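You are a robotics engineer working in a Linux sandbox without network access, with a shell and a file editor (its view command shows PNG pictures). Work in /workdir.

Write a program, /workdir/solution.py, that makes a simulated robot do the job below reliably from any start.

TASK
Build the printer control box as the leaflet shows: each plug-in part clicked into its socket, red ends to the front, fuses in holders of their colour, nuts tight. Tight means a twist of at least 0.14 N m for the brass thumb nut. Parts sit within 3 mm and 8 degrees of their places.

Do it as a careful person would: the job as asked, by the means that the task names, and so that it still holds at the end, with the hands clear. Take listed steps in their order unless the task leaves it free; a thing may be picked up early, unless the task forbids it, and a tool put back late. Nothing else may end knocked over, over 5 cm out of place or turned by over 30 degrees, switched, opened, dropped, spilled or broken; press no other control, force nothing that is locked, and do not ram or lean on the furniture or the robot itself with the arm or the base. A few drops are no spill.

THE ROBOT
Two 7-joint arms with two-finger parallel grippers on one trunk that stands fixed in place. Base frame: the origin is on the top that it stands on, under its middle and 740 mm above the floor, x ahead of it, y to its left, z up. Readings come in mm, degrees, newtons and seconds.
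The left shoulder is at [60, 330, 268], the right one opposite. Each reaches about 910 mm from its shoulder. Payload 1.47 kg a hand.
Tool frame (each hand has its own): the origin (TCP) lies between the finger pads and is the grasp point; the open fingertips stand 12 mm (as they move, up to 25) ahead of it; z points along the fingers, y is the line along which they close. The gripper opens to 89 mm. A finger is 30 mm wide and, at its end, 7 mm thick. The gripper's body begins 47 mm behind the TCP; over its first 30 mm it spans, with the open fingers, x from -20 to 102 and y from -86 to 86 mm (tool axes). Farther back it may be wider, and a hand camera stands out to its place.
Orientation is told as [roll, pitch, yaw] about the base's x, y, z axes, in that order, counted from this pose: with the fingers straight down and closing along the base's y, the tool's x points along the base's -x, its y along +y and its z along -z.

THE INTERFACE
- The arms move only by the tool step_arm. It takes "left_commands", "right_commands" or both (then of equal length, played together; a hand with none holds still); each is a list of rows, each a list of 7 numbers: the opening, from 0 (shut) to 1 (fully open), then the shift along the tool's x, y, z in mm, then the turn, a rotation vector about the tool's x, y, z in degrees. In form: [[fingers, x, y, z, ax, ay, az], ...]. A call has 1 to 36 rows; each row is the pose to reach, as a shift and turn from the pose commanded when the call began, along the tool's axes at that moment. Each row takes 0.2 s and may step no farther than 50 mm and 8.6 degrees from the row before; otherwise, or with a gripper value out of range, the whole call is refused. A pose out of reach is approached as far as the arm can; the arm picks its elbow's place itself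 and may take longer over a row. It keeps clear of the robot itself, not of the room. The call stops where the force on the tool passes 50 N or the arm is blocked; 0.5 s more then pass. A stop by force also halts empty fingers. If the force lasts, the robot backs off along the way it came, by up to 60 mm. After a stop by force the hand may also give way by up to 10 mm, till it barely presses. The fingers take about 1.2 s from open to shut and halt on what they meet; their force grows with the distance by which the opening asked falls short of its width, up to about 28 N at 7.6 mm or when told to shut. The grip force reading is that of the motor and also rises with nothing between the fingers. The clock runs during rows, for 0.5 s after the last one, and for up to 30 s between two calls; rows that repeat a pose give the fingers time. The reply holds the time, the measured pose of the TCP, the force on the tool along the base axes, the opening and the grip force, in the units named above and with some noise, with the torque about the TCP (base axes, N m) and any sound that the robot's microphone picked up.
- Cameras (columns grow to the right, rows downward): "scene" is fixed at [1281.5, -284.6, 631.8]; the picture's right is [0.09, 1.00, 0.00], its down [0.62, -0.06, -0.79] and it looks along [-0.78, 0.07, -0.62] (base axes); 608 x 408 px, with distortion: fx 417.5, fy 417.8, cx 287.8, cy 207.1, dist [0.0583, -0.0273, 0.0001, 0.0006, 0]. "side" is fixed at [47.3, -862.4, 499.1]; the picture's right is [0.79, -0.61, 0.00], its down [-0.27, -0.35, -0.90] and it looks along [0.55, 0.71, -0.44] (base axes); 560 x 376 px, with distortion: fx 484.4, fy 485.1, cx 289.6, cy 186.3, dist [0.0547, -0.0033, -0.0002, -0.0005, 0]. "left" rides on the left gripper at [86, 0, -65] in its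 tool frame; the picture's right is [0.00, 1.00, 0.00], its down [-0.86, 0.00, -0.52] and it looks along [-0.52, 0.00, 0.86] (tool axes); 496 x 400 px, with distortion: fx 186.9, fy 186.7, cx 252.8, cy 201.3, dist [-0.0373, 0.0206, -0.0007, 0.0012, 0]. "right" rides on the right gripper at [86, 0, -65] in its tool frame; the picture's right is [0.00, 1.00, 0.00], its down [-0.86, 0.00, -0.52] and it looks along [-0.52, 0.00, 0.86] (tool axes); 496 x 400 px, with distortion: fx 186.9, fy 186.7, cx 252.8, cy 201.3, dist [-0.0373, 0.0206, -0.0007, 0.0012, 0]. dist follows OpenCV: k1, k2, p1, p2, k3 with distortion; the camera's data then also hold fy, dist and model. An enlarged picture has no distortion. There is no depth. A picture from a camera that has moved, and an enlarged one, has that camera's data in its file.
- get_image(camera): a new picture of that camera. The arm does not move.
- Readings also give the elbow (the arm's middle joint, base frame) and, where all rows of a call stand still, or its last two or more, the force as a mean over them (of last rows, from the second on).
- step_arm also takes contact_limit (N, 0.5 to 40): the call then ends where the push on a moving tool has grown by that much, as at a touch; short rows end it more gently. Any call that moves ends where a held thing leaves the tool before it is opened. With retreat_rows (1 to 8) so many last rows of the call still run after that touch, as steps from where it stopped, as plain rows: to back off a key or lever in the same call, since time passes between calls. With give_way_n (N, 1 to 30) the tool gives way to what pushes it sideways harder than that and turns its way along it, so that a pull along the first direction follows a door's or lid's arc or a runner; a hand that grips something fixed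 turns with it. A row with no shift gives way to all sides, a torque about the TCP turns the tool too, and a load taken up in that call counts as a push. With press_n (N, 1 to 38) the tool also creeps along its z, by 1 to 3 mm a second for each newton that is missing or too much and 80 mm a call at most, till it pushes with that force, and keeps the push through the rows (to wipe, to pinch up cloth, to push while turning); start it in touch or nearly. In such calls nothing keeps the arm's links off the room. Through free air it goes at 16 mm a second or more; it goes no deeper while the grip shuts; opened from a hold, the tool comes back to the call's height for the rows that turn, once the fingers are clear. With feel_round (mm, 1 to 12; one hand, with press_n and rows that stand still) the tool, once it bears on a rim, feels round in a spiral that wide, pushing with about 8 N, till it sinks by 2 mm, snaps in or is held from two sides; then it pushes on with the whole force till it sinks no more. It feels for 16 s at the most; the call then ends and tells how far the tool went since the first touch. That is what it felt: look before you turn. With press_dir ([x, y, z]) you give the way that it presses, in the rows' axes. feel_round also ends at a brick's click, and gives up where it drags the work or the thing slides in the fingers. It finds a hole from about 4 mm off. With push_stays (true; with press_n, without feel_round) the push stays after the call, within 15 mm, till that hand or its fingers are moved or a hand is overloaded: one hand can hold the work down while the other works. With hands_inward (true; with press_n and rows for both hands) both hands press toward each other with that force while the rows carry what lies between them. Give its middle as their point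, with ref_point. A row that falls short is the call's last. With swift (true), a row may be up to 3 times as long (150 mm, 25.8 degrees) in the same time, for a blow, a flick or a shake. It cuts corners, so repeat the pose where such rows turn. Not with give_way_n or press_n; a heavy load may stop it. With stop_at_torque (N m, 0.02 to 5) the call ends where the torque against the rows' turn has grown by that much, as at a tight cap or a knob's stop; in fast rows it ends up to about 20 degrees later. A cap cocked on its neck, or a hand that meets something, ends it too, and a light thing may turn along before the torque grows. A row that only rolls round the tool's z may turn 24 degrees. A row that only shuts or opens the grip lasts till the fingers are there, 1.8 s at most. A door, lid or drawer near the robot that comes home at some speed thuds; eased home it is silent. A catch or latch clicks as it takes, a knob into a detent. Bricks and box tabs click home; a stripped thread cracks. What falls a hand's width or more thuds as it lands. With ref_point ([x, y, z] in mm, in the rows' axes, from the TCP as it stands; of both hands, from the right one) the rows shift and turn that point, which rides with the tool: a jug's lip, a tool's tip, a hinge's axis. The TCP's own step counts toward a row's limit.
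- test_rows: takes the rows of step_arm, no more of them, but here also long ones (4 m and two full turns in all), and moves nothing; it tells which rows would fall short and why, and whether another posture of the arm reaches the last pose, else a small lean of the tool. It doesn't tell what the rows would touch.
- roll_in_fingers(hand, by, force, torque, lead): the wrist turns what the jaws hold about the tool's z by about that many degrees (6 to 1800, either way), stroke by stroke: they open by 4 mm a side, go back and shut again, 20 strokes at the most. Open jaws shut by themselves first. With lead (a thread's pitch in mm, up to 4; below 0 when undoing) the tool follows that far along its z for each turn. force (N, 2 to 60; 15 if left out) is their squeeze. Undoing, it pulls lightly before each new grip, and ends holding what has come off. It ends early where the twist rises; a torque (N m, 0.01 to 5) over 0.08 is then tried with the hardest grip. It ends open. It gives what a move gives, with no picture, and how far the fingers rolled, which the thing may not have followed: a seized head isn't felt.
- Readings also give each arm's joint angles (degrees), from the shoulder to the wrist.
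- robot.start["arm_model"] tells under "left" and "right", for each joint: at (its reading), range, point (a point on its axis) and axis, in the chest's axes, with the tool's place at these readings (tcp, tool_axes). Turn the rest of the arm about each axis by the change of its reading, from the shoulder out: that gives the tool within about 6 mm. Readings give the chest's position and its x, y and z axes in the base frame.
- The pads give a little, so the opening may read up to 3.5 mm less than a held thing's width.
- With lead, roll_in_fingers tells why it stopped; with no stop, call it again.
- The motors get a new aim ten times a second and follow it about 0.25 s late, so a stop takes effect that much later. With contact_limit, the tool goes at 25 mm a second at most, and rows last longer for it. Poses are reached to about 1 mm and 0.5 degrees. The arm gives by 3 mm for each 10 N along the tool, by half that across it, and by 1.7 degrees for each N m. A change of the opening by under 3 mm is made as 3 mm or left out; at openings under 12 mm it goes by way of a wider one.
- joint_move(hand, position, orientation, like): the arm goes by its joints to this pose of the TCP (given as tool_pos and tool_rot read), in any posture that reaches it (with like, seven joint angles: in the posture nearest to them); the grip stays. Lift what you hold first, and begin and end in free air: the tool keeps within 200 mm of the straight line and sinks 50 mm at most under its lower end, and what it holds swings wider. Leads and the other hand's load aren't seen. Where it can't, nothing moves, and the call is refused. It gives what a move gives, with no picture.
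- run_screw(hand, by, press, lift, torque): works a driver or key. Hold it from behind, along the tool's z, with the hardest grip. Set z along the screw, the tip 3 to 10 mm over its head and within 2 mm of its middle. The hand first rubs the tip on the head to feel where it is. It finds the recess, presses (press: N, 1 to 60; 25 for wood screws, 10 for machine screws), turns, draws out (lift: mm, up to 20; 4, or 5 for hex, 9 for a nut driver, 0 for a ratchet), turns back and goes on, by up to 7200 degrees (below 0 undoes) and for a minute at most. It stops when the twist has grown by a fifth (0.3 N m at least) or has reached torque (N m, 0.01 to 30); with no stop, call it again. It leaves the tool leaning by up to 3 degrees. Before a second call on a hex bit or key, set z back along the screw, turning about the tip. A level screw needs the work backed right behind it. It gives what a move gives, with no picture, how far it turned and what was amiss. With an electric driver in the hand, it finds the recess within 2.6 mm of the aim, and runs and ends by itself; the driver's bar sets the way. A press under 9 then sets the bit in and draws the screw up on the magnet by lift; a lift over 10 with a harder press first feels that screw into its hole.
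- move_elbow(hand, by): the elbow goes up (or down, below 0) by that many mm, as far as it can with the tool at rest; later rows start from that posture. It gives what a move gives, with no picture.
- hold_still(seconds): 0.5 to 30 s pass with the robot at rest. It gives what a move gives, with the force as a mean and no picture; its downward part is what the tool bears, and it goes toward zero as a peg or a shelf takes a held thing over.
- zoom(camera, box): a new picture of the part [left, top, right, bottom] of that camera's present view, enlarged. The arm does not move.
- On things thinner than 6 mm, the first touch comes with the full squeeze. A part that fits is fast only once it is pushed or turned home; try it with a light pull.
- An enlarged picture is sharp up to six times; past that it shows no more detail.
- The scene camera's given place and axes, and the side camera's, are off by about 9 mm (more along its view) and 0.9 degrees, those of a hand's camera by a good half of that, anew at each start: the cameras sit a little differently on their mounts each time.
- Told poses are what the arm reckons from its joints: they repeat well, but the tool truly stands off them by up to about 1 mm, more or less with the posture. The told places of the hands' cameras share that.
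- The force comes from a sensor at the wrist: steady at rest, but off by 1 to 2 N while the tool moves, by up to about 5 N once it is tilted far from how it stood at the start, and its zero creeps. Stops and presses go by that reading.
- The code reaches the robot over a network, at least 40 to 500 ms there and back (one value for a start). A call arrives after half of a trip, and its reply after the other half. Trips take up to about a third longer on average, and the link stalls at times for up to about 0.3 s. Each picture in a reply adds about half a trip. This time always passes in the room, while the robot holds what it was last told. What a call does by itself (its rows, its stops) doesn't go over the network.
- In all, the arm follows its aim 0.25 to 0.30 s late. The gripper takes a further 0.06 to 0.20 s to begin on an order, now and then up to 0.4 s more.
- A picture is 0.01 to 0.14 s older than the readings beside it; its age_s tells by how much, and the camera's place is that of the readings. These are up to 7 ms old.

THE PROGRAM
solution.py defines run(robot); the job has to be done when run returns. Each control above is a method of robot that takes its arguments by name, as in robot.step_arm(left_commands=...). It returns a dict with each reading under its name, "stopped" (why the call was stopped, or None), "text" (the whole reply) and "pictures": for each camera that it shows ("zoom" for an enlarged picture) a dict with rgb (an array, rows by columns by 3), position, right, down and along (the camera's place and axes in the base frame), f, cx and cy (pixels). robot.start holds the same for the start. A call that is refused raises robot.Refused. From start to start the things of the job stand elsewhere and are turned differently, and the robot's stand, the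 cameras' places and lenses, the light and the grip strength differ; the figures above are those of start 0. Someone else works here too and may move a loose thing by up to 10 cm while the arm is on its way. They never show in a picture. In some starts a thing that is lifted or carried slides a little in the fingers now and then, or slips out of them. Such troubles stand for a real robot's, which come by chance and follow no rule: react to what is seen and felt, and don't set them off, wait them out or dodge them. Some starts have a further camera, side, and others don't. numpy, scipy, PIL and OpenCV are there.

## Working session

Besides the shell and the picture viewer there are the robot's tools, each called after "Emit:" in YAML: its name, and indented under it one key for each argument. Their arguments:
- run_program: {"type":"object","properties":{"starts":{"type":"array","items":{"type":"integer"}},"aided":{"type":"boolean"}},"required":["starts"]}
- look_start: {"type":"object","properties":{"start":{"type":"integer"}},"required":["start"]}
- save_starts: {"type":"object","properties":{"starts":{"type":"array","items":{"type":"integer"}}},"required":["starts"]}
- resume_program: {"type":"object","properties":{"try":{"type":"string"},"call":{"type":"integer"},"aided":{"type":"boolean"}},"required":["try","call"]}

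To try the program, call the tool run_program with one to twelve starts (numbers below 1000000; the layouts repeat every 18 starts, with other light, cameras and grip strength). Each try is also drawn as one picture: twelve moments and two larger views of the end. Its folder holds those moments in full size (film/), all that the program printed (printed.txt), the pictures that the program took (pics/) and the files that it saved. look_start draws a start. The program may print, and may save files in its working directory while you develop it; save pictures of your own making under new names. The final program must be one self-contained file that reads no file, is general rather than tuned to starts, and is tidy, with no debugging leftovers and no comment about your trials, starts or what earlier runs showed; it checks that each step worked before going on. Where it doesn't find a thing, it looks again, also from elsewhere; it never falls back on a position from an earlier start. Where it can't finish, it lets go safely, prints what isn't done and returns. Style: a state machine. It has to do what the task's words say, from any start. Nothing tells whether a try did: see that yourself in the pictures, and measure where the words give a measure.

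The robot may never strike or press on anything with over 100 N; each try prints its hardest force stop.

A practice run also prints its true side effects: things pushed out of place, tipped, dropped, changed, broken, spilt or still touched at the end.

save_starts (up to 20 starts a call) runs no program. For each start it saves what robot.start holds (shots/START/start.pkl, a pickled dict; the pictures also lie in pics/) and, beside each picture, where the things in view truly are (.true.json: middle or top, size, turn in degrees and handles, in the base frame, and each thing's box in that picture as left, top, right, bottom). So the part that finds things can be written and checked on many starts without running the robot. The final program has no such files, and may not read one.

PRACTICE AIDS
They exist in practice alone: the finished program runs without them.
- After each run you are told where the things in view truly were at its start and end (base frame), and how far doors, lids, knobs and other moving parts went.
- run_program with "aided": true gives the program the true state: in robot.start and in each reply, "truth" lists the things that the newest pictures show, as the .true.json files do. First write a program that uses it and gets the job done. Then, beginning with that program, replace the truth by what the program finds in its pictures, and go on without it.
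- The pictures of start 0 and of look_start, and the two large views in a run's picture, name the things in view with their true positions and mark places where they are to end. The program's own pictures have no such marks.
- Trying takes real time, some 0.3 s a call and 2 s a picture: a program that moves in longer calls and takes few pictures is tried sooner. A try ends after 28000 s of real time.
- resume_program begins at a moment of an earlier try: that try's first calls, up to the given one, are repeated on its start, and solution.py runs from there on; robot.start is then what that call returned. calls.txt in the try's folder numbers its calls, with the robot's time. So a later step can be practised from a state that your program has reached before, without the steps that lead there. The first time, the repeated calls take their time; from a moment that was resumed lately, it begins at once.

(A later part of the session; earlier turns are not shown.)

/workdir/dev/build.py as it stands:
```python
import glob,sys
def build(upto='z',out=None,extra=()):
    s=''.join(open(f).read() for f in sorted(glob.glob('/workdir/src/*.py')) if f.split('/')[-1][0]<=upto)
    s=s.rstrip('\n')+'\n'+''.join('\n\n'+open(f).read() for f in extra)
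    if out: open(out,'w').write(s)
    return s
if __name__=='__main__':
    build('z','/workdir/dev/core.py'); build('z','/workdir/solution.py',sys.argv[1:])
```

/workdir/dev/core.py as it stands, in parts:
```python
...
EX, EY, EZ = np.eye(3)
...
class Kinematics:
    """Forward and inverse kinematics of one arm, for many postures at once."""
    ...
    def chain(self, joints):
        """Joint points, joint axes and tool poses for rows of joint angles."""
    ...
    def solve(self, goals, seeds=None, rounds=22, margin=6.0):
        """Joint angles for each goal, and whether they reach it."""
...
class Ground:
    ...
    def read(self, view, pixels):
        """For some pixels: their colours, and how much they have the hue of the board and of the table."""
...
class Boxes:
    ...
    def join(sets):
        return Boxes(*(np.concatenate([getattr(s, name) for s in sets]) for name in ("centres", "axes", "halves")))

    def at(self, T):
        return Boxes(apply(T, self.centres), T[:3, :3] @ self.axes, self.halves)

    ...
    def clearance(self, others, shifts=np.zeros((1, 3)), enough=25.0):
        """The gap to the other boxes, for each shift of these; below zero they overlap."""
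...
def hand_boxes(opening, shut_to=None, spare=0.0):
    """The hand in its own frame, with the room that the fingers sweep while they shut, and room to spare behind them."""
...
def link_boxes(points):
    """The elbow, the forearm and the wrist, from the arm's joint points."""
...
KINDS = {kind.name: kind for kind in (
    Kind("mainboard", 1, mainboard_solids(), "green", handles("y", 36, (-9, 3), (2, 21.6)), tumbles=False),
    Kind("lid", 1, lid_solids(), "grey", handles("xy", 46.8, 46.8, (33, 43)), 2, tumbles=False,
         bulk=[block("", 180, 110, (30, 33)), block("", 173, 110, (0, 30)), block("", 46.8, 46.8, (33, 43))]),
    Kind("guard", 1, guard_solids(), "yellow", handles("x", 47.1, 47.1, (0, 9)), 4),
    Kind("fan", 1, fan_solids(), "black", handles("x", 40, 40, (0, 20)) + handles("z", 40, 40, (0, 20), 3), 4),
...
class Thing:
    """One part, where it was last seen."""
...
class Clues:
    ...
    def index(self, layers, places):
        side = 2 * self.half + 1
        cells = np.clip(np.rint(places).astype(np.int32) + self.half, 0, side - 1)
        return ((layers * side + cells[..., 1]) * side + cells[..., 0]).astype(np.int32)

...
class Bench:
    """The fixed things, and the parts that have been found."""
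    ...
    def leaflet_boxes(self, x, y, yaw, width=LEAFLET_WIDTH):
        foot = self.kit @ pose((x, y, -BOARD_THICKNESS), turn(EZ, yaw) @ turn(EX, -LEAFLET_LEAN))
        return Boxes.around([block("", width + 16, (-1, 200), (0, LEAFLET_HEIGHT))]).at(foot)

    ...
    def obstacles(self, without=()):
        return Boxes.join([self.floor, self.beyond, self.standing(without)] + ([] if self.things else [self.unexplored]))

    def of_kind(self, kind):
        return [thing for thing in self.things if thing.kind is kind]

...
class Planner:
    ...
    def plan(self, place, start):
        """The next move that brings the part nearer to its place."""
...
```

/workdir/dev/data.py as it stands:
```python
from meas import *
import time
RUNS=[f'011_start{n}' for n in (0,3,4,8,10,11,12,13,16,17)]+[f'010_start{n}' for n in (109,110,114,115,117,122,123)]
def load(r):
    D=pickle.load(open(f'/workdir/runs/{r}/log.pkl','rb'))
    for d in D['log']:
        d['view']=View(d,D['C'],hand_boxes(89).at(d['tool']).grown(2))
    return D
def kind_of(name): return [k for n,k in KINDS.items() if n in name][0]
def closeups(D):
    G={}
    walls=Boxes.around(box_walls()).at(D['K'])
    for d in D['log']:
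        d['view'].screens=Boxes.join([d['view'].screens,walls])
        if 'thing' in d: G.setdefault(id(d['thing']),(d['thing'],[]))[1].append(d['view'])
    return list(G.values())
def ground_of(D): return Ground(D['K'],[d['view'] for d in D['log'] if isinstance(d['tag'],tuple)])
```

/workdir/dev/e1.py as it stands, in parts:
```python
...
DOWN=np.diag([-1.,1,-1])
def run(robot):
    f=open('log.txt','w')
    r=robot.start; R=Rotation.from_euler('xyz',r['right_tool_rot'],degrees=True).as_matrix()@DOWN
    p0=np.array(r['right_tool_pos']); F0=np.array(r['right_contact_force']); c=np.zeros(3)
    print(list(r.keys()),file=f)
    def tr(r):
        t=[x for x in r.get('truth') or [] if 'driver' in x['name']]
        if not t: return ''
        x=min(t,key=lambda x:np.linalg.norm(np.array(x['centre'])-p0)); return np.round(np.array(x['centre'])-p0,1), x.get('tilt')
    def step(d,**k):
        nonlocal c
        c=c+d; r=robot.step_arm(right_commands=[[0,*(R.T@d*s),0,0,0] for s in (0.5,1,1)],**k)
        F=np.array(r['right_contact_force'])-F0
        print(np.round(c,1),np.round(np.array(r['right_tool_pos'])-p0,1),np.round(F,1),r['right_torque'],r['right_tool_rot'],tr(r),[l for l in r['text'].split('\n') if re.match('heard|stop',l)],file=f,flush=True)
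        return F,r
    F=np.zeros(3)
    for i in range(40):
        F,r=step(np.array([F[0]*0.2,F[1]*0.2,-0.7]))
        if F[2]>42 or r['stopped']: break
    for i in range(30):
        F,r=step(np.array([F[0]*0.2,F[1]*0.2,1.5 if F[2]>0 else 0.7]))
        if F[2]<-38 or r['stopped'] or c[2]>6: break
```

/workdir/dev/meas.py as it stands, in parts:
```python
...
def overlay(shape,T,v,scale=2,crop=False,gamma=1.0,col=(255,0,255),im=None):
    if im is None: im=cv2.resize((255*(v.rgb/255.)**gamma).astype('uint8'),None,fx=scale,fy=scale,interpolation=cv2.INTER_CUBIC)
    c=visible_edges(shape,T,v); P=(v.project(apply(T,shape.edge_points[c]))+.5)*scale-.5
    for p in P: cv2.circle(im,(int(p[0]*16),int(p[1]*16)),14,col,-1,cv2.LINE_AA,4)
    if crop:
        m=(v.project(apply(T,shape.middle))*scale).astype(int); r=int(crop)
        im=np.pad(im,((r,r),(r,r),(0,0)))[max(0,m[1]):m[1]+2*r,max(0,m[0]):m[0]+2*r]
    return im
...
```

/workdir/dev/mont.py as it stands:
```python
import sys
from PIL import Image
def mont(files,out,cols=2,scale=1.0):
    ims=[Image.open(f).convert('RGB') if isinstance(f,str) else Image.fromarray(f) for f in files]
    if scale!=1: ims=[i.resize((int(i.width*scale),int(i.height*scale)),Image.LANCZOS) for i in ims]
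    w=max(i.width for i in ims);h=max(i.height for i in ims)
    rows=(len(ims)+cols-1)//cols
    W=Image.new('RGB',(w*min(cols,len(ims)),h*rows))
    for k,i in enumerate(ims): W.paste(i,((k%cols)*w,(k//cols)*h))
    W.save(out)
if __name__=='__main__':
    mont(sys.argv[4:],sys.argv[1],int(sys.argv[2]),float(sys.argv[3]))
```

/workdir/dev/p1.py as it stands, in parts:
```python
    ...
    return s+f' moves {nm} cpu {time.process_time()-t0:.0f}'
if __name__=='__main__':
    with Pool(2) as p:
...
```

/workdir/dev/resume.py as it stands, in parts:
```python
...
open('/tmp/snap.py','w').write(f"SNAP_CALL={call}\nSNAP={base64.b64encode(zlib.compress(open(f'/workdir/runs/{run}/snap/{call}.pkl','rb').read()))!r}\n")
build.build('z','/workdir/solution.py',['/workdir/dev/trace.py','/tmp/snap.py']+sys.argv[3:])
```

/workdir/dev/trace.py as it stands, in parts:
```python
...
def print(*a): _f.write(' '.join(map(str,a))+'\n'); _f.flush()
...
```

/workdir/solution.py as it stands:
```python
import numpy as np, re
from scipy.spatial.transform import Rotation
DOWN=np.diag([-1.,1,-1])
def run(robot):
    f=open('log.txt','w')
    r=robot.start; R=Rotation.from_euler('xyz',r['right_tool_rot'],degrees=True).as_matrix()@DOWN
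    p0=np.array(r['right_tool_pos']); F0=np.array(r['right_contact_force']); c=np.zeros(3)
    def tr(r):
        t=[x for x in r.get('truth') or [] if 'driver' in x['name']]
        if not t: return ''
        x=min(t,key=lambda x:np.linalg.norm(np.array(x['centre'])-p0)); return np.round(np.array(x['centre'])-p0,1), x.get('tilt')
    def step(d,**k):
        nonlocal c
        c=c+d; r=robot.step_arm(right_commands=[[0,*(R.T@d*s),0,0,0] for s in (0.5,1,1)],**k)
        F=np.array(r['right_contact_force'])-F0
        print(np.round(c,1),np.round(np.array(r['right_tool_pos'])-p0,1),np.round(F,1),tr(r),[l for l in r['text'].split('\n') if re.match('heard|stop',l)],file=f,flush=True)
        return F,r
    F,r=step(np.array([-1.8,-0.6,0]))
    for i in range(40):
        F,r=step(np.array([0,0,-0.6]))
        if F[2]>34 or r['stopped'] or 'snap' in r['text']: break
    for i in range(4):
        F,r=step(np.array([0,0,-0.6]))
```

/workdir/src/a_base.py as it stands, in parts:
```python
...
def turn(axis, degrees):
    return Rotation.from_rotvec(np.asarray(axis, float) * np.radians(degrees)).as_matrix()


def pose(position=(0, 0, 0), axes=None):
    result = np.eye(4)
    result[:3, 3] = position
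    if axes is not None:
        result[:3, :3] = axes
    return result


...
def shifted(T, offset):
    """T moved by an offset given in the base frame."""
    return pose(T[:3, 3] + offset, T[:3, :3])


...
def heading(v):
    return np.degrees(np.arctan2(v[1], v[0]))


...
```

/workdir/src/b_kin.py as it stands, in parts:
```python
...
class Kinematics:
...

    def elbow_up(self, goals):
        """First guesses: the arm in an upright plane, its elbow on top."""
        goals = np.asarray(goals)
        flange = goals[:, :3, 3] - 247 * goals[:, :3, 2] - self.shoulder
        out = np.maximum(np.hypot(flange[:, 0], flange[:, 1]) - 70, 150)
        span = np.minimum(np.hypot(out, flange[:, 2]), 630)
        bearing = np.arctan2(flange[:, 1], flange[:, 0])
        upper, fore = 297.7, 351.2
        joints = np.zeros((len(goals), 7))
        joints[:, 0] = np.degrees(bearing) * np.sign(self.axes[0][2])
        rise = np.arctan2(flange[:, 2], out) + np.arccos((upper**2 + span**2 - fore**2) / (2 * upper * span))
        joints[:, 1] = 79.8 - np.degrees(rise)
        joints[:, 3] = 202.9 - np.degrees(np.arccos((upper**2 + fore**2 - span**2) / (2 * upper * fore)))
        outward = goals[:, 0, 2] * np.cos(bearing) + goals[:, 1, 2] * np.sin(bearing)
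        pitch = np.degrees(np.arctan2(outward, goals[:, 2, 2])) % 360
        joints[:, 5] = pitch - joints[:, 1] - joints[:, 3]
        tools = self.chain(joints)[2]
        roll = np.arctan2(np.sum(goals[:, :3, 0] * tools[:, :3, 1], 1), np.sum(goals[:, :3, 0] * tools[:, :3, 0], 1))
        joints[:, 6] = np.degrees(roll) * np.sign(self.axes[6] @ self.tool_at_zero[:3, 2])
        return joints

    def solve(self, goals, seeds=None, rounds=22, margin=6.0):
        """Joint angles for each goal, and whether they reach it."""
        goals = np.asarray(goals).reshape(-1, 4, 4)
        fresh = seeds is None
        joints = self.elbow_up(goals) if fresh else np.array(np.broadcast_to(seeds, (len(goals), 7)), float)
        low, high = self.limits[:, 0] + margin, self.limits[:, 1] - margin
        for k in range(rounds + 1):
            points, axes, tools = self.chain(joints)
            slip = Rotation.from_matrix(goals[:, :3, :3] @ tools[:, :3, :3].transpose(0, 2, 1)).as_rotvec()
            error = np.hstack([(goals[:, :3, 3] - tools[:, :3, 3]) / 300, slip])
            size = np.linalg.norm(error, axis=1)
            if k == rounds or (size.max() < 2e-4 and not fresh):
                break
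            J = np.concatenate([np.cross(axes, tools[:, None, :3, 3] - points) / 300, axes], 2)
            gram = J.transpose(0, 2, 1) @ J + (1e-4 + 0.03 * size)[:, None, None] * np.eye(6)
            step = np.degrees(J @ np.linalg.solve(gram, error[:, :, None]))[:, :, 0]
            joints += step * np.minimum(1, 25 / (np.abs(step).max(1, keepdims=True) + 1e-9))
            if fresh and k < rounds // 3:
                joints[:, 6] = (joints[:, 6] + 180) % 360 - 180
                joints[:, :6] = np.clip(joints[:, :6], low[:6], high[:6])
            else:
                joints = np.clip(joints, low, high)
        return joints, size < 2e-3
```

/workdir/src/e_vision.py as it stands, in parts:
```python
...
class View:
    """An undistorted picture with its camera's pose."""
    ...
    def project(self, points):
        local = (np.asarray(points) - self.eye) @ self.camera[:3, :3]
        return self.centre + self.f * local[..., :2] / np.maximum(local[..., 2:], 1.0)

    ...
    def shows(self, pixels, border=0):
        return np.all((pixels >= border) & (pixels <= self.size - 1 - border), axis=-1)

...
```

```bash
cd /workdir && cat runs/014_start0/log.txt | sed -e 's/array//; s/  */ /g; s/[][()]//g' | cut -c1-200 | head -75
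```

```text
-1.8 -0.6 0.  -1.1 -0.9 0.1  0. -0.2 0.2  -5.7, -1.1, -27. , 0 
-1.8 -0.6 -0.6 -1.1 -0.9 0.1 -0.1 -0.1 0.1  -5.7, -1.1, -27. , 0 
-1.8 -0.6 -1.2 -1.2 -1. -1.1 -0.4 0.2 0.1  -5.7, -1.1, -28. , 0 
-1.8 -0.6 -1.8 -1.1 -0.9 -1.  -0.2 0.1 0.   -5.7, -1.1, -28. , 0 
-1.8 -0.6 -2.4 -1.4 -0.8 -2.1 -0.3 0.1 0.1  -5.7, -1.1, -29. , 0 
-1.8 -0.6 -3.  -1.4 -0.8 -2.  -0.4 0. 0.1  -5.7, -1.1, -29. , 0 
-1.8 -0.6 -3.6 -1.1 -0.9 -2.9  0. -0.1 0.7  -5.7, -1.1, -30. , 0 
-1.8 -0.6 -4.2 -0.9 -0.9 -3.2  0.3 -0.1 2.2  -4.7, -1.1, -30. , 0 
-1.8 -0.6 -4.8 -1. -0.9 -3.2  0.6 -0.3 2.3  -4.7, -1.1, -30. , 0 
-1.8 -0.6 -5.4 -1. -0.8 -3.4  0.7 -0.5 4.2  -4.7, -1.1, -30. , 0 
-1.8 -0.6 -6.  -1. -0.8 -3.4  0.7 -0.5 4.   -4.7, -1.1, -30. , 0 
-1.8 -0.6 -6.6 -1.7 -1.3 -6.7  0.3 -0.2 0.2  -5.7, -1.1, -34. , 0 
-1.8 -0.6 -7.2 -1.6 -1.3 -6.4 -0.2 -0.2 0.2  -5.7, -1.1, -33. , 0 
-1.8 -0.6 -7.8 -1.4 -1.2 -6.8  0.2 -0.1 2.   -5.7, -1.1, -34. , 0 
-1.8 -0.6 -8.4 -1.4 -1.2 -6.8 -0.4 -0.2 3.   -5.7, -1.1, -34. , 0 
-1.8 -0.6 -9.  -1.4 -1.2 -6.8 -0.2 -0.1 3.1  -5.7, -1.1, -34. , 0 
-1.8 -0.6 -9.6 -0.9 -0.8 -7.  -0.6 -0.4 5.   -4.7, -1.1, -34. , 0 
 -1.8 -0.6 -10.2 -0.9 -0.7 -7.  -0.6 -1.3 6.6  -4.7, -1.1, -34. , 0 
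 -1.8 -0.6 -10.8 -1. -0.7 -7.  -0.6 -1.1 6.5  -4.7, -1.1, -34. , 0 
 -1.8 -0.6 -11.4 -0.7 -0.7 -7.  -2.8 -0.1 8.8  -4.7, -1.1, -34. , 0 
 -1.8 -0.6 -12.  -0.6 -0.7 -7.  -2.4 0. 8.6  -4.7, -1.1, -34. , 0 
 -1.8 -0.6 -12.6 -0.6 -0.8 -7.1 -2. -0.3 10.2  -4.7, -1.1, -34. , 0 
 -1.8 -0.6 -13.2 -0.4 -0.7 -7.1 -2.9 -0.5 12.4  -4.7, -1.1, -34. , 0 
 -1.8 -0.6 -13.8 -0.1 -0.6 -7.2 -2.4 -0.4 12.   -4.7, -1.1, -34. , 0 
 -1.8 -0.6 -14.4  0.1 -0.6 -7.2 -3.8 -0.8 14.3  -4.7, -1.1, -34. , 0 
 -1.8 -0.6 -15.   0.2 -0.5 -7.2 -3.8 -0.8 14.3  -3.7, -1.1, -34. , 0 
 -1.8 -0.6 -15.6  0.4 -0.5 -7.3 -5. -1.3 16.6  -3.7, -1.1, -34. , 0 
 -1.8 -0.6 -16.2  0.1 -0.3 -7.1 -4.6 -1.2 16.3  -3.7, -1.1, -34. , 0 
 -1.8 -0.6 -16.8  0.1 -0.3 -7.1 -3.9 -1.6 17.8  -3.7, -1.1, -34. , 0 
 -1.8 -0.6 -17.4  0.2 -0.2 -7.2 -5. -1.8 19.9  -3.7, -0.1, -34. , 0 
 -1.8 -0.6 -18.   0.2 -0.1 -7.2 -4.8 -1.8 19.6  -3.7, -0.1, -34. , 0 
 -1.8 -0.6 -18.6  0.4 0. -7.2 -6.1 -2.2 21.9  -3.7, -0.1, -34. , 0 
 -1.8 -0.6 -19.2  0.5 0. -7.2 -5.8 -1.9 21.9  -3.7, -0.1, -34. , 0 
 -1.8 -0.6 -19.8  0.6 0.2 -7.3 -7. -2.4 24.   -3.7, -0.1, -34. , 1 
 -1.8 -0.6 -20.4  1. 0.1 -7.4 -6.7 -2.3 23.8  -3.7, -0.1, -34. , 1 
 -1.8 -0.6 -21.   1.3 0.2 -7.7 -7.4 -1.3 25.4  -2.7, -0.1, -34. , 1 
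 -1.8 -0.6 -21.6  0.6 -0.4 -8.6 -7.9 -2.7 24.2  -3.7, -0.1, -35. , 0 'heard: snap'
 -1.8 -0.6 -22.2  0.7 -0.4 -8.7 -8.9 -3.1 26.3  -3.7, -0.1, -35. , 0 
 -1.8 -0.6 -22.8  0.7 -0.3 -8.8 -9.8 -3.5 28.4  -3.7, -0.1, -35. , 0 
 -1.8 -0.6 -23.4  0.8 -0.3 -8.8 -9.8 -3.4 28.5  -3.7, -0.1, -35. , 0 
 -1.8 -0.6 -24.   1. -0.2 -9.3 -10. -3.8 29.2  -3.7, -0.1, -35. , 0 
```

```bash
cd /workdir && cat dev/meas.py | head -30 && cat src/c_shapes.py | sed -n 1,148p
```

```text
import sys,pickle; sys.path.insert(0,'/workdir/dev')
import build; build.build('z','/workdir/dev/core.py')
from core import *
from mont import mont
np.set_printoptions(precision=2,suppress=True,linewidth=170)
def overlay(shape,T,v,scale=2,crop=False,gamma=1.0,col=(255,0,255),im=None):
    if im is None: im=cv2.resize((255*(v.rgb/255.)**gamma).astype('uint8'),None,fx=scale,fy=scale,interpolation=cv2.INTER_CUBIC)
    c=visible_edges(shape,T,v); P=(v.project(apply(T,shape.edge_points[c]))+.5)*scale-.5
    for p in P: cv2.circle(im,(int(p[0]*16),int(p[1]*16)),14,col,-1,cv2.LINE_AA,4)
    if crop:
        m=(v.project(apply(T,shape.middle))*scale).astype(int); r=int(crop)
        im=np.pad(im,((r,r),(r,r),(0,0)))[max(0,m[1]):m[1]+2*r,max(0,m[0]):m[0]+2*r]
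    return im
def fit_model(make,params,groups,free=None,reaches=(6,4,3,2,2,1.5,1.3,1.3),spacing=1.0,C=None,fitC=False,view_sigma=0.4,prior=0.5):
    """groups: list of [T, views]; each view gets its own small shift."""
    params=dict(params); free=list(params) if free is None else free
    C=np.eye(4) if C is None else C
    views=[v for g in groups for v in g[1]]
    for v in views:
        if not hasattr(v,'off'): v.off=np.zeros(6)
    nP=len(free); nG=len(groups); nV=len(views)
    def setcam(v): v.camera=v.told@getattr(v,'C',C)@nudge(v.off)
    for reach in reaches:
        S=Shape(make(**params),spacing)
        # barycentric
        ij=[]
        for p,w,si in zip(S.edge_points,S.edge_ways,S.edge_solid):
            c=S.solids[si].corners-p; t=c@w; on=np.nonzero(np.linalg.norm(c-t[:,None]*w,axis=1)<1e-3)[0]
            i,j=on[np.argmin(t[on])],on[np.argmax(t[on])]; ij.append((si,i,j,-t[i]/(t[j]-t[i])))
        off=np.cumsum([0]+[len(s.corners) for s in S.solids]); ij=np.array(ij); I=(off[ij[:,0].astype(int)]+ij[:,1]).astype(int); J=(off[ij[:,0].astype(int)]+ij[:,2]).astype(int); t=ij[:,3:]
# ----------------------------------------------------------------------------
# Shapes: unions of convex solids, with points on their edges and faces
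# ----------------------------------------------------------------------------
@dataclass
class Solid:
    corners: np.ndarray
    stuff: str


def block(stuff, xs, ys, zs, bevel=0.0):
    """A box with optional bevelled edges; a single number is a size about zero."""
    spans = np.array([(-s / 2, s / 2) if np.isscalar(s) else s for s in (xs, ys, zs)], float)
    corners = np.array(list(itertools.product(*spans)))
    if bevel:
        inward = bevel * np.sign(spans.mean(1) - corners)
        corners = np.vstack([corners + inward * (1 - axis) for axis in np.eye(3)])
    return Solid(corners, stuff)


def prism(stuff, axis, span, outline):
    """A convex outline, given in the two other axes, drawn out along an axis."""
    span = (-span / 2, span / 2) if np.isscalar(span) else span
    return Solid(np.array([np.insert(np.array(p, float), axis, s) for s in span for p in outline]), stuff)


def rod(stuff, centre, radius, span, axis=2, sides=16):
    angles = np.arange(sides) * 2 * np.pi / sides
    radius *= 2 / (1 + np.cos(np.pi / sides))
    return prism(stuff, axis, span, np.array(centre) + radius * np.c_[np.cos(angles), np.sin(angles)])


def collar(stuff, centre, inner, wall, zs, bevel, gap=0.0, front=None):
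    """Four walls round an opening, bevelled at its mouth; a gap in the front wall is a keyway."""
    (x, y), (a, b), (z0, z1) = centre, np.array(inner) / 2, zs

    def profile(at, half, sign):
        steps = [(0, z0), (wall, z0), (wall, z1), (bevel, z1), (0, z1 - bevel * np.sign(z1 - z0))]
        return [(at + sign * (half + d), z) for d, z in steps]

    walls = [prism(stuff, 1, (y - b - wall, y + b + wall), profile(x, a, sign)) for sign in (-1, 1)]
    walls.append(prism(stuff, 0, (x - a, x + a), profile(y, b, 1)))
    spans = [(x - a, x - gap / 2), (x + gap / 2, x + a)] if gap else [(x - a, x + a)]
    return walls + [prism(front or stuff, 0, span, profile(y, b, -1)) for span in spans]


def face_planes(corners):
    planes = []
    for plane in ConvexHull(corners).equations:
        if not planes or np.max(np.array(planes)[:, :3] @ plane[:3]) < 0.99999:
            planes.append(plane)
    return np.array(planes)


def evenly(weights, count):
    """Indices drawn at even steps, each in proportion to its weight."""
    return np.searchsorted(np.cumsum(weights), (np.arange(count) + 0.5) * np.sum(weights) / max(count, 1))


class Shape:
    """What a thing looks like: its solids, and points along the edges that can show."""

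    def __init__(self, solids, spacing=1.5):
        self.solids = solids
        self.faces = [face_planes(solid.corners) for solid in solids]
        self.planes = np.vstack(self.faces).astype(np.float32)
        self.first_plane = np.cumsum([0] + [len(f) for f in self.faces[:-1]])
        corners = np.vstack([solid.corners for solid in solids])
        self.hull = corners[ConvexHull(corners).vertices]
        self.low, self.high = corners.min(0), corners.max(0)
        self.middle = (self.low + self.high) / 2
        self.radius = np.linalg.norm(self.hull - self.middle, axis=1).max()
        self.stuffs, self.spacing = sorted({solid.stuff for solid in solids}), spacing
        self._sample_edges(spacing)
        self._sample_faces(self.radius / 14)

    def inside(self, points):
        """For each point and each solid, whether the point lies in it."""
        depth = points.astype(np.float32) @ self.planes[:, :3].T + self.planes[:, 3]
        return np.maximum.reduceat(depth, self.first_plane, axis=1) < 0

    def _sample_edges(self, spacing):
        rows = []
        for index, (solid, planes) in enumerate(zip(self.solids, self.faces)):
            on = np.abs(solid.corners @ planes[:, :3].T + planes[:, 3]) < 1e-4
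            for f, g in zip(*np.nonzero(np.triu(on.T.astype(int) @ on, 1) == 2)):
                a, b = solid.corners[on[:, f] & on[:, g]]
                length = np.linalg.norm(b - a)
                count = int(length / spacing + 0.7)
                rows += [[*(a + (b - a) * (k + 0.5) / count), *((b - a) / length), *planes[f, :3], *planes[g, :3], index]
                         for k in range(count)]
        rows = np.array(rows)
        points, first, second = rows[:, :3], rows[:, 6:9], rows[:, 9:12]
        stuffs = np.array([solid.stuff for solid in self.solids])
        alike = stuffs[rows[:, 12].astype(int), None] == stuffs
        bend = np.sum(first * second, 1, keepdims=True)
        over = [self.inside(points + 0.06 * n - 0.12 * (m - bend * n)) for n, m in ((first, second), (second, first))]
        past = [self.inside(points - 0.02 * n + 0.12 * (m - bend * n)) for n, m in ((first, second), (second, first))]
        covered = self.inside(points + 0.06 * (first + second)).any(1)
        flush = ~covered & ((past[0] & alike).any(1) | (past[1] & alike).any(1))
        keep = ~flush & ~(over[0].any(1) & over[1].any(1))
        self.edge_points, self.edge_ways = points[keep], rows[keep, 3:6]
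        self.edge_normals = np.stack([first[keep], second[keep]])
        self.edge_soft = bend[keep, 0] > 0.9
        self.edge_solid = rows[keep, 12].astype(int)

    def _sample_faces(self, spacing):
        points, normals, stuffs = [], [], []
        for solid in self.solids:
            hull = ConvexHull(solid.corners)
            a, b, c = solid.corners[hull.simplices].transpose(1, 0, 2)
            areas = np.linalg.norm(np.cross(b - a, c - a), axis=1) / 2
            chosen = evenly(areas, round(areas.sum() / spacing**2))
            u, v = (np.arange(len(chosen))[:, None] * step % 1 for step in (0.7549, 0.5698))
            points.append(a[chosen] + np.sqrt(u) * ((b - a)[chosen] + v * (c - b)[chosen]))
            normals.append(hull.equations[chosen, :3])
            stuffs += [self.stuffs.index(solid.stuff)] * len(chosen)
        points, normals = np.vstack(points), np.vstack(normals)
        bare = ~self.inside(points + 0.02 * normals).any(1)
        self.face_points, self.face_normals, self.face_stuffs = points[bare], normals[bare], np.array(stuffs)[bare]
        self.face_area = spacing**2

    def hides(self, points, eye, grow=-0.03):
        """Whether the shape lies between each point and the eye (all in the shape's frame)."""
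        start = points.astype(np.float32) @ self.planes[:, :3].T + (self.planes[:, 3] - np.float32(grow))
        end = self.planes[:, :3] @ eye.astype(np.float32) + (self.planes[:, 3] - np.float32(grow))
        with np.errstate(divide="ignore", invalid="ignore"):
            crossing = start / (start - end)
        entering = start >= end
        enter = np.maximum.reduceat(np.where(entering, crossing, 0), self.first_plane, axis=1)
        leave = np.minimum.reduceat(np.where(entering, 1, crossing), self.first_plane, axis=1)
        return (np.maximum(enter, 0) < np.minimum(leave, 1)).any(1)

    def seen_faces(self, eye):
        """The face points that an eye sees, and the area that each stands for."""
        sight = eye - self.face_points
        facing = np.sum(self.face_normals * sight, 1) / np.linalg.norm(sight, axis=1)
        chosen = np.nonzero(facing > 0)[0]
        chosen = chosen[~self.hides(self.face_points[chosen], eye, -0.01)]
        return chosen, facing[chosen] * self.face_area

    def seen_edges(self, eye):
        sight = eye - self.edge_points
        sight /= np.linalg.norm(sight, axis=1, keepdims=True)
        facing = np.sum(self.edge_normals * sight, 2) > 0
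        chosen = np.nonzero(np.where(self.edge_soft, facing[0] != facing[1], facing.any(0)))[0]
        return chosen[~self.hides(self.edge_points[chosen], eye)]
```

```bash
cd /workdir && cat > dev/pics.py <<'EOF'
from meas import *
import glob
def load(run):
    out=[]; f=open(glob.glob(f'/workdir/runs/{run}*/pics.pkl')[0],'rb')
    while True:
        try: out.append(pickle.load(f))
        except (EOFError,pickle.UnpicklingError): return out
def view(p): return View(p,p['C'],hand_boxes(p['width']).at(p['tool']))
def draw(p,scale=2,gamma=0.8,only=False,raw=False):
    v=view(p); im=None
    ts=[Thing(KINDS[n],T) for n,T,m in p['things'] or [] if m or not only]
    for t in ([] if raw else ts):
        v.screens=Boxes.join([v.hand]+[o.boxes for o in ts if o is not t])
        if v.shows(v.project(t.middle),-200): im=overlay(t.kind.shape,t.pose,v,scale,gamma=gamma,im=im)
    if im is None: im=cv2.resize((255*(v.rgb/255.)**gamma).astype('uint8'),None,fx=scale,fy=scale,interpolation=cv2.INTER_CUBIC)
    cv2.putText(im,f"{p['n']} {p['tag']}",(5,20),0,0.6,(255,255,0),2)
    return im
def save(ims,cols=2,out='/tmp/o.png'):
    h=max(i.shape[0] for i in ims); w=max(i.shape[1] for i in ims)
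    ims=[np.pad(i,((0,h-i.shape[0]),(0,w-i.shape[1]),(0,0))) for i in ims]; ims+= [0*ims[0]]*(-len(ims)%cols)
    cv2.imwrite(out,np.vstack([np.hstack(ims[i:i+cols]) for i in range(0,len(ims),cols)])[...,::-1])
if __name__=='__main__':
    P=load(sys.argv[1]); sc=float(sys.argv[2])
    ims=[draw(P[int(k.rstrip('r'))],sc,raw=k.endswith('r')) for k in sys.argv[4:]]; save(ims,min(int(sys.argv[3]),len(ims)))
EOF
OMP_NUM_THREADS=1 python3 dev/pics.py 012 1.6 2 70 71
```

```text
(no output)
```

View /tmp/o.png

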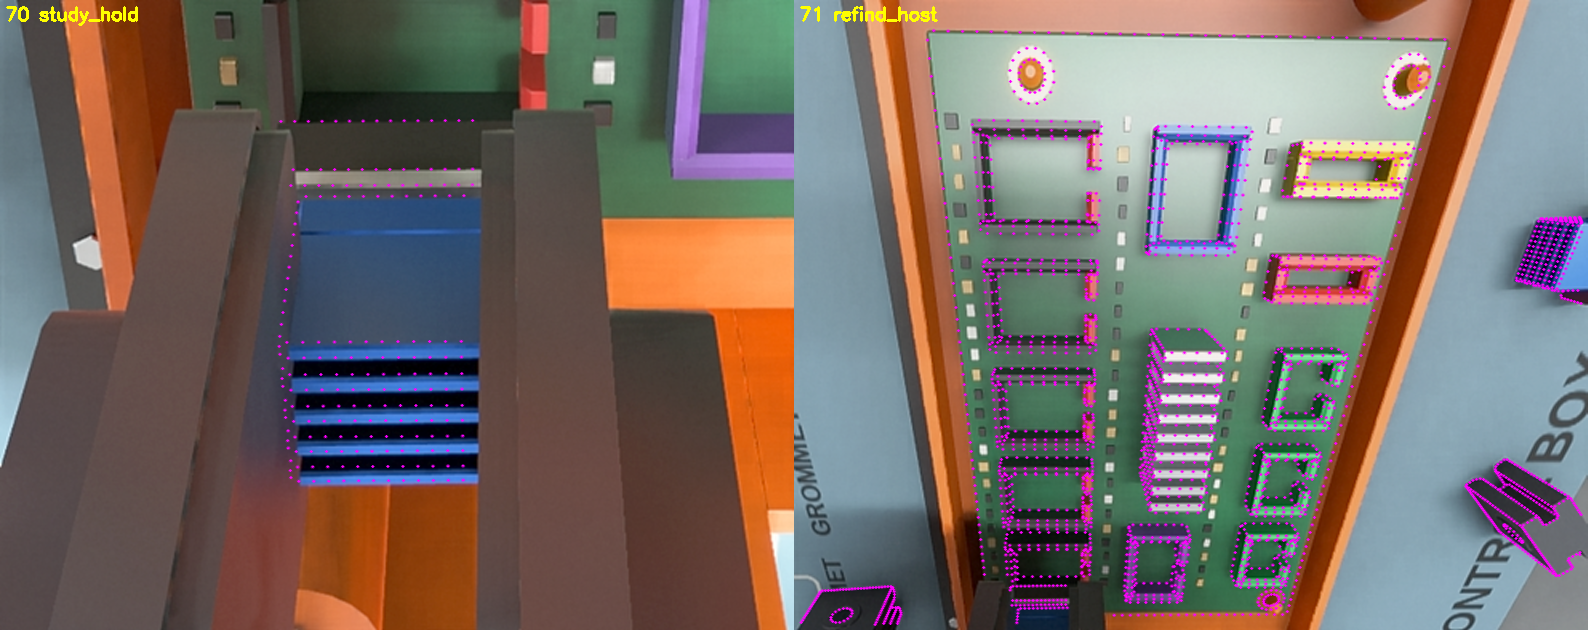

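```bash
cd /workdir && python3 - <<'EOF'
s=open('dev/e1.py').read()
s=s[:s.index("    F=np.zeros(3)\n    for")]+'''    F,r=step(np.array([0.5,0.5,-2.5]))
    F,r=step(np.zeros(3),press_n=8,feel_round=4); print(r['text'][-600:],r['time_s'],file=f)
    F,r=step(np.zeros(3))
    F,r=step(np.zeros(3),press_n=38,feel_round=2); print(r['text'][-500:],r['time_s'],file=f)
    F,r=step(np.zeros(3))
    F,r=step(np.zeros(3),press_n=20); print(r['text'][-200:],r['time_s'],file=f)
    F,r=step(np.zeros(3))
    try: F,r=step(np.zeros(3),press_n=20,give_way_n=2); print(r['text'][-200:],r['time_s'],file=f)
    except robot.Refused as e: print(e,file=f)
    F,r=step(np.zeros(3))
'''
s=s.replace("r['right_torque'],","r['time_s'],").replace("    print(list(r.keys()),file=f)\n","")
open('solution.py','w').write(s)
EOF
```

```text
(no output)
```

Emit:
resume_program:
  try: "012_start0"
  call: 178
  aided: true

```text
start 0: the program ran to its end; ended at 344 s after 9 calls; force stops 0; side effects: cb driver5 is still touched; picture: runs/015_start0/film.png
truly, at the start (base frame, mm): green mainboard middle [332.0, -96.0, 31.0], turned -2.0 degrees; cable grommet middle [464.0, -117.0, 23.0], turned 2.0 degrees; cable grommet middle [496.0, -316.0, 23.0], turned 134.0 degrees; control box lid middle [782.0, -116.0, 33.0], turned -2.0 degrees; stepper driver middle [198.0, -90.0, 19.0], turned 69.0 degrees; stepper driver middle [262.0, -249.0, 19.0], turned 11.0 degrees; stepper driver middle [260.0, -345.0, 7.0], turned 137.0 degrees; stepper driver middle [562.0, -306.0, 19.0], turned 90.0 degrees; stepper driver middle [390.0, -199.0, 23.0], turned -2.0 degrees; terminal block middle [175.0, -200.0, 18.0], turned -14.0 degrees; terminal block middle [353.0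, -320.0, 18.0], turned -44.0 degrees; terminal block middle [360.0, -201.0, 18.0], turned 61.0 degrees; red fuse middle [665.0, -281.0, 22.0], turned -2.0 degrees; yellow fuse middle [715.0, -283.0, 22.0], turned -2.0 degrees; wifi module middle [748.0, -332.0, 21.0], turned 45.0 degrees; blue relay middle [914.0, -277.0, 9.0], turned -97.0 degrees
truly, at the end (base frame, mm): green mainboard middle [532.0, -209.0, 33.0], turned -2.0 degrees; cable grommet middle [464.0, -117.0, 23.0], turned 2.0 degrees; cable grommet middle [496.0, -316.0, 23.0], turned 134.0 degrees; control box lid middle [782.0, -116.0, 33.0], turned -2.0 degrees; stepper driver middle [241.0, -78.0, 19.0], turned -59.0 degrees; stepper driver middle [263.0, -248.0, 19.0], turned 11.0 degrees; stepper driver middle [481.0, -47.0, 19.0], turned 37.0 degrees; stepper driver middle [562.0, -306.0, 19.0], turned 90.0 degrees; stepper driver middle [488.0, -180.0, 36.0], turned -2.0 degrees; terminal block middle [175.0, -200.0, 18.0], turned -14.0 degrees; terminal block middle [353.0, -320.0, 18.0], turned -44.0 degrees; terminal block middle [360.0, -201.0, 18.0], turned 61.0 degrees; red fuse middle [665.0, -281.0, 22.0], turned -2.0 degrees; yellow fuse middle [715.0, -283.0, 22.0], turned -2.0 degrees; wifi module middle [748.0, -331.0, 21.0], turned 45.0 degrees; blue relay middle [914.0, -277.0, 9.0], turned -97.0 degrees
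```

```bash
cd /workdir && cat runs/015_start0/log.txt | grep -v "^right_\|^chest\|^left_\|^right joints" | sed -e 's/array//; s/  */ /g; s/[][()]//g' | cut -c1-400 | head -75
```

```text
 0.5 0.5 -2.5  1.3 0. -2.2 -0.1 -0.2 0.2 298.9 0.8, 0.5, 177.7  -2.7, -0.1, -29. , 0 
 0.5 0.5 -2.5 -1.3 -0.2 -7.  -2.7 -6.8 9.7 316.6 1.4, -0.2, 178.3  -5.7, -1.1, -34. , 1 
lbow: 147.1, 263.1, 545.0
the right tool went since the first touch: -2.8, -0.2, -4.2
 0.5 0.5 -2.5 -1.2 0.2 -7.  -2.3 -6.4 9.3 318.2 1.4, -0.1, 178.3  -5.7, -0.1, -34. , 1 
 0.5 0.5 -2.5 -1.4 0.6 -7.3 -1.3 -4.5 10.1 335.4 1.2, 0.1, 178.0  -5.7, -0.1, -34. , 2 
0
the right tool went since the first touch: -0.3, 0.3, -0.1
 0.5 0.5 -2.5 -1.4 0.7 -7.3 -1.2 -4.4 10.  337.1 1.1, 0.1, 178.0  -5.7, -0.1, -34. , 2 
 0.5 0.5 -2.5 -1. 0.7 -7.6 -4.2 -6.1 19.7 338.7 1.2, 0.1, 177.9  -5.7, -0.1, -34. , 2 
172.0, -290.1, 540.9
 0.5 0.5 -2.5 -0.6 0.6 -7.5 -3.8 -6.2 19.5 340.5 1.2, 0.2, 177.9  -4.7, -0.1, -34. , 2 
 0.5 0.5 -2.5 -0.7 0.3 -7.4 -2.5 -1.9 18.  342.1 0.8, 0.3, 178.4  -4.7, -0.1, -34. , 1 
171.0, -290.9, 541.0
 0.5 0.5 -2.5 -0.6 0.3 -7.4 -2.2 -1.7 18.  343.7 0.8, 0.3, 178.4  -4.7, -0.1, -34. , 1 
```

```bash
cd /workdir; cat dev/p1.py; for l in 0 1; do OMP_NUM_THREADS=1 timeout 500 python3 dev/p1.py $l > /tmp/p1_$l.txt & done; wait; cat /tmp/p1_0.txt /tmp/p1_1.txt | cut -c1-200; python3 - <<'EOF'
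import pickle
s=pickle.load(open('/workdir/shots/0/start.pkl','rb'))
print(s['arm_model']['right']['range'])
EOF
```

```text
from data import *
import glob
from multiprocessing import Pool
def bench_of(n):
    D=pickle.load(open(f'/workdir/dev/benches/{n}.pkl','rb'))
    B=Bench(D['K'],[Kinematics(D['start'],s).shoulder for s in ('left','right')]); B.leaflet=B.leaflet_boxes(*D['leaflet'])
    B.things=[Thing(KINDS[k],T) for k,T in D['things']]
    return B,Kinematics(D['start'],D['side'])
def job(n):
    B,kin=bench_of(n); s=f'L{n}:'; t0=time.process_time(); nm=0
    for pl in B.places:
        loose=[t for t in B.of_kind(pl.kind) if not any(p.part is t for p in B.places)]; th=loose[0]; d=[]; odd=False
        for step in range(5):
            t1=time.process_time(); m=Planner(kin,B,th).plan(pl,th.pose); dt=time.process_time()-t1
            if m is None: d.append(f'NONE{dt:.0f}s K{apply(B.to_kit,th.middle).round()} r{np.linalg.norm((th.middle-kin.shoulder)[:2]):.0f} t{tilt_of(th.pose):.0f}'); odd=True; break
            d.append(f'w{m.width:.0f}:{lean_of(m.start@m.grasp):.0f}/{lean_of(m.target@m.grasp):.0f}c{m.cost:.0f}'+(f'({dt:.0f}s)' if dt>5 else '')); th.pose=m.target; nm+=1
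            odd|=m.cost>9 or dt>5 or step>1
            if m.place is pl: break
        th.pose=pl.pose; pl.part=th
        if odd or len(sys.argv)==2: s+=f' {pl.kind.name}['+' '.join(d)+']'
    return s+f' moves {nm} cpu {time.process_time()-t0:.0f}'
if __name__=='__main__':
    with Pool(2) as p:
        for s in p.imap(job,sys.argv[1:] or [n for n in range(18) if n!=5]): print(s)
L0: mainboard[w12:0/0c1] driver[w22:22/20c7 w13:15/75c8 w13:0/0c1] driver[w13:20/75c9 w13:0/0c2] driver[w13:0/0c1] driver[w13:19/75c9 w13:0/0c2] driver[w13:2/5c3 w13:20/70c8 w13:0/0c2] relay[w22:46/45
L1: mainboard[w12:0/0c1] driver[w13:31/35c6 w13:15/75c8 w13:0/0c1] driver[w21:5/0c6 w13:55/35c7 w13:0/0c2] driver[w22:35/35c6 w13:40/50c7 w13:0/0c2] driver[w13:25/30c4 w13:15/75c8 w13:0/0c1] driver[w1
[[-175.0, 175.0], [-116.0, 118.0], [-175.0, 175.0], [-3.0, 181.0], [-175.0, 175.0], [-95.0, 178.0], [-175.0, 175.0]]
```

```bash
cd /workdir && cat > dev/d1.py <<'EOF'
from pics import *
P=load('012'); s=pickle.load(open('/workdir/shots/0/start.pkl','rb')); kin=Kinematics(s,'right')
print(kin.points, kin.axes, kin.tool_at_zero)
for n in (85,76):
    p=P[n]; B=Bench(p['K'],[Kinematics(s,x).shoulder for x in ('left','right')]); B.leaflet=B.leaflet_boxes(*pickle.load(open('/workdir/dev/benches/0.pkl','rb'))['leaflet'])
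    q=P[n-1]; B.things=[Thing(KINDS[k],T) for k,T,m in q['things']]; th=[t for t,x in zip(B.things,q['things']) if x[2]][0]
    B.places[0].part=B.of_kind(KINDS['mainboard'])[0]
    m=Planner(kin,B,th).plan(B.places[2],th.pose)
    for T in (p['tool'],shifted(m.target@m.grasp,25*EZ),shifted(m.target@m.grasp,125*EZ)):
        j,ok=kin.solve(T); print(j,ok,T[:3,3],T[:3,2],hand_boxes(13).at(T).clearance(B.obstacles([th])),link_boxes(kin.chain(j)[0][0]).clearance(B.obstacles([th])))
EOF
cd dev && OMP_NUM_THREADS=1 python3 d1.py
```

```text
[[  59.8  -330.    268.1 ]
 [  59.8  -330.    268.1 ]
 [  59.77 -329.94  561.1 ]
 [ 112.28 -329.96  561.13]
 [  34.8  -330.    903.61]
 [  34.8  -330.    903.61]
 [ -41.2  -329.97 1000.61]] [[ 0.  0.  1.]
 [-0.  1.  0.]
 [-0. -0.  1.]
 [ 0.  1. -0.]
 [ 0.  0.  1.]
 [ 0.  1. -0.]
 [ 0.  0.  1.]] [[  -1.      0.      0.    -41.14]
 [  -0.     -1.      0.   -329.91]
 [   0.      0.      1.   1150.41]
 [   0.      0.      0.      1.  ]]
[[ 33.76  23.86   4.98 174.13  50.74 -66.02  15.69]] [ True] [ 398.1 -307.3   79.2] [ 0.76 -0.28 -0.59] [25.] [6.3]
[[-17.62  -3.39  -0.29 156.36  70.02  41.95  41.65]] [ True] [ 408.27 -335.47   68.33] [ 0.32  0.56 -0.77] [25.] [25.]
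[[ -5.44 -23.24 -14.98 156.53  47.09  48.66  67.43]] [ True] [ 408.27 -335.47  168.33] [ 0.32  0.56 -0.77] [25.] [25.]
[[ 18.59 -13.68  -0.2  156.47   3.22  56.35   5.49]] [ True] [ 286.  -244.9   81.4] [-0.33 -0.06 -0.94] [25.] [25.]
[[ -88.29   85.23   69.93  121.43   -0.51   25.75 -104.09]] [ True] [ 607.72 -344.59   69.54] [ 0.48  0.84 -0.26] [25.] [25.]
[[ -78.22   42.22   62.21  120.93   58.88   46.22 -132.41]] [ True] [ 607.72 -344.59  169.54] [ 0.48  0.84 -0.26] [25.] [25.]
```

```bash
cd /workdir && cat dev/ed.py && PYTHONPATH=dev python3 - <<'EOF'
from ed import *
p='src/b_kin.py'
s=open(p).read()
a=s.index('    def elbow_up'); b=s.index('    def solve')
s=s[:a]+'''    def elbow_up(self, goals):
        """First guesses: upper arm and forearm in an upright plane with the elbow on top; the wrist does the rest."""
        upper, fore = (np.linalg.norm(self.points[k] - self.points[k - 2 + k // 4]) for k in (3, 4))
        wrists = goals[:, :3, 3] - (self.tool_at_zero[2, 3] - self.points[4, 2]) * goals[:, :3, 2] - self.shoulder
        for _ in range(3):
            joints, span = np.zeros((len(goals), 7)), np.clip(np.linalg.norm(wrists, axis=1), 150, 630)
            rise = np.arctan2(wrists[:, 2], np.hypot(*wrists.T[:2])) + np.arccos((upper**2 + span**2 - fore**2) / (2 * upper * span))
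            joints[:, 0] = heading(wrists.T)
            joints[:, 1] = 79.8 - np.degrees(rise)
            joints[:, 3] = 202.9 - np.degrees(np.arccos((upper**2 + fore**2 - span**2) / (2 * upper * fore)))
            zero = self.tool_at_zero[:3, :3]
            rest = zero @ self.chain(joints)[2][:, :3, :3].transpose(0, 2, 1) @ goals[:, :3, :3] @ zero.T
            bend = np.where(np.abs(heading(rest[:, :, 2].T)) < 125, 1, -1)
            joints[:, 4] = heading(bend * rest[:, :, 2].T)
            joints[:, 5] = bend * np.degrees(np.arccos(np.clip(rest[:, 2, 2], -1, 1)))
            joints[:, 6] = -heading(-bend * rest[:, 2].T)
            points, _, tools = self.chain(joints)
            wrists = goals[:, :3, 3] - tools[:, :3, 3] + points[:, 4] - self.shoulder
        return joints

'''+s[b:]
s=s.replace("        upper, fore = (np.linalg.norm(self.points[k] - self.points[k - 2 + k // 4]) for k in (3, 4))\n","        upper, fore = np.linalg.norm(self.points[[3, 4]] - self.points[[1, 3]], axis=1)\n")
s=s.rstrip('\n')+'''


def strain(joints):
    """A cost for postures that are folded, stretched, twisted or near the end of a joint's range."""
    easy_low, easy_high = np.array([-100, -25, -25, 45, -80, 15, -125]), np.array([100, 70, 25, 145, 80, 125, 125])
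    beyond = np.maximum(np.maximum(easy_low - joints, joints - easy_high), 0)
    return np.sum((beyond / (15, 15, 25, 14, 50, 60, 35)) ** 2, axis=-1)


'''
open(p,'w').write(s)
EOF
cat > dev/d2.py <<'EOF'
from meas import *
import time
s=pickle.load(open('/workdir/shots/0/start.pkl','rb'))
for side in('left','right'):
    kin=Kinematics(s,side); print(kin.axes.round().tolist(),kin.tool_at_zero[:3,:3].round().tolist())
rng=np.random.default_rng(0); G=[]
for i in range(3000):
    r=rng.uniform(100,880); a=rng.uniform(-40,60); G.append(pose(kin.shoulder*(1,1,0)+turn(EZ,a)@(r,0,30),turn(turn(EZ,rng.uniform(0,360))@EX,rng.uniform(0,75))@turn(EZ,rng.uniform(0,360))@DOWN))
G=np.array(G)
for rounds in(6,10,14,22,40):
    t=time.time(); j,ok=kin.solve(G,rounds=rounds); print(rounds,ok.mean(),time.time()-t,np.percentile(np.abs(j[ok,2]),[50,90,99]),np.percentile(strain(j[ok]),[50,75,90,99]))
EOF
cd dev; OMP_NUM_THREADS=1 python3 d2.py
```

```text
def sub(p,*pairs):
    p='/workdir/'+p; s=open(p).read()
    for a,b in zip(pairs[::2],pairs[1::2]):
        assert s.count(a)==1,(p,s.count(a),a)
        s=s.replace(a,b)
    open(p,'w').write(s)
def cut(p,a,b,new):
    p='/workdir/'+p; s=open(p).read(); i=s.index(a); j=s.index(b,i) if b else len(s)
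    open(p,'w').write(s[:i]+new+s[j:])
[[0.0, 0.0, -1.0], [0.0, 1.0, 0.0], [-0.0, 0.0, -1.0], [0.0, 1.0, 0.0], [0.0, 0.0, -1.0], [0.0, 1.0, 0.0], [0.0, 0.0, -1.0]] [[-1.0, -0.0, -0.0], [0.0, -1.0, -0.0], [-0.0, -0.0, 1.0]]
[[0.0, 0.0, 1.0], [-0.0, 1.0, 0.0], [-0.0, -0.0, 1.0], [0.0, 1.0, -0.0], [0.0, 0.0, 1.0], [0.0, 1.0, -0.0], [0.0, 0.0, 1.0]] [[-1.0, 0.0, 0.0], [-0.0, -1.0, 0.0], [0.0, 0.0, 1.0]]
6 0.608 0.09931206703186035 [0.02 0.31 8.93] [0.06 0.96 2.14 4.47]
10 0.6093333333333333 0.13727498054504395 [0.02 0.33 9.44] [0.06 0.97 2.15 4.48]
14 0.6103333333333333 0.1943504810333252 [0.02 0.33 9.42] [0.07 0.97 2.14 4.48]
22 0.6126666666666667 0.28054189682006836 [ 0.02  0.35 10.44] [0.07 0.98 2.18 4.59]
40 0.6156666666666667 0.46052122116088867 [ 0.02  0.37 10.62] [0.07 0.99 2.2  4.59]
```

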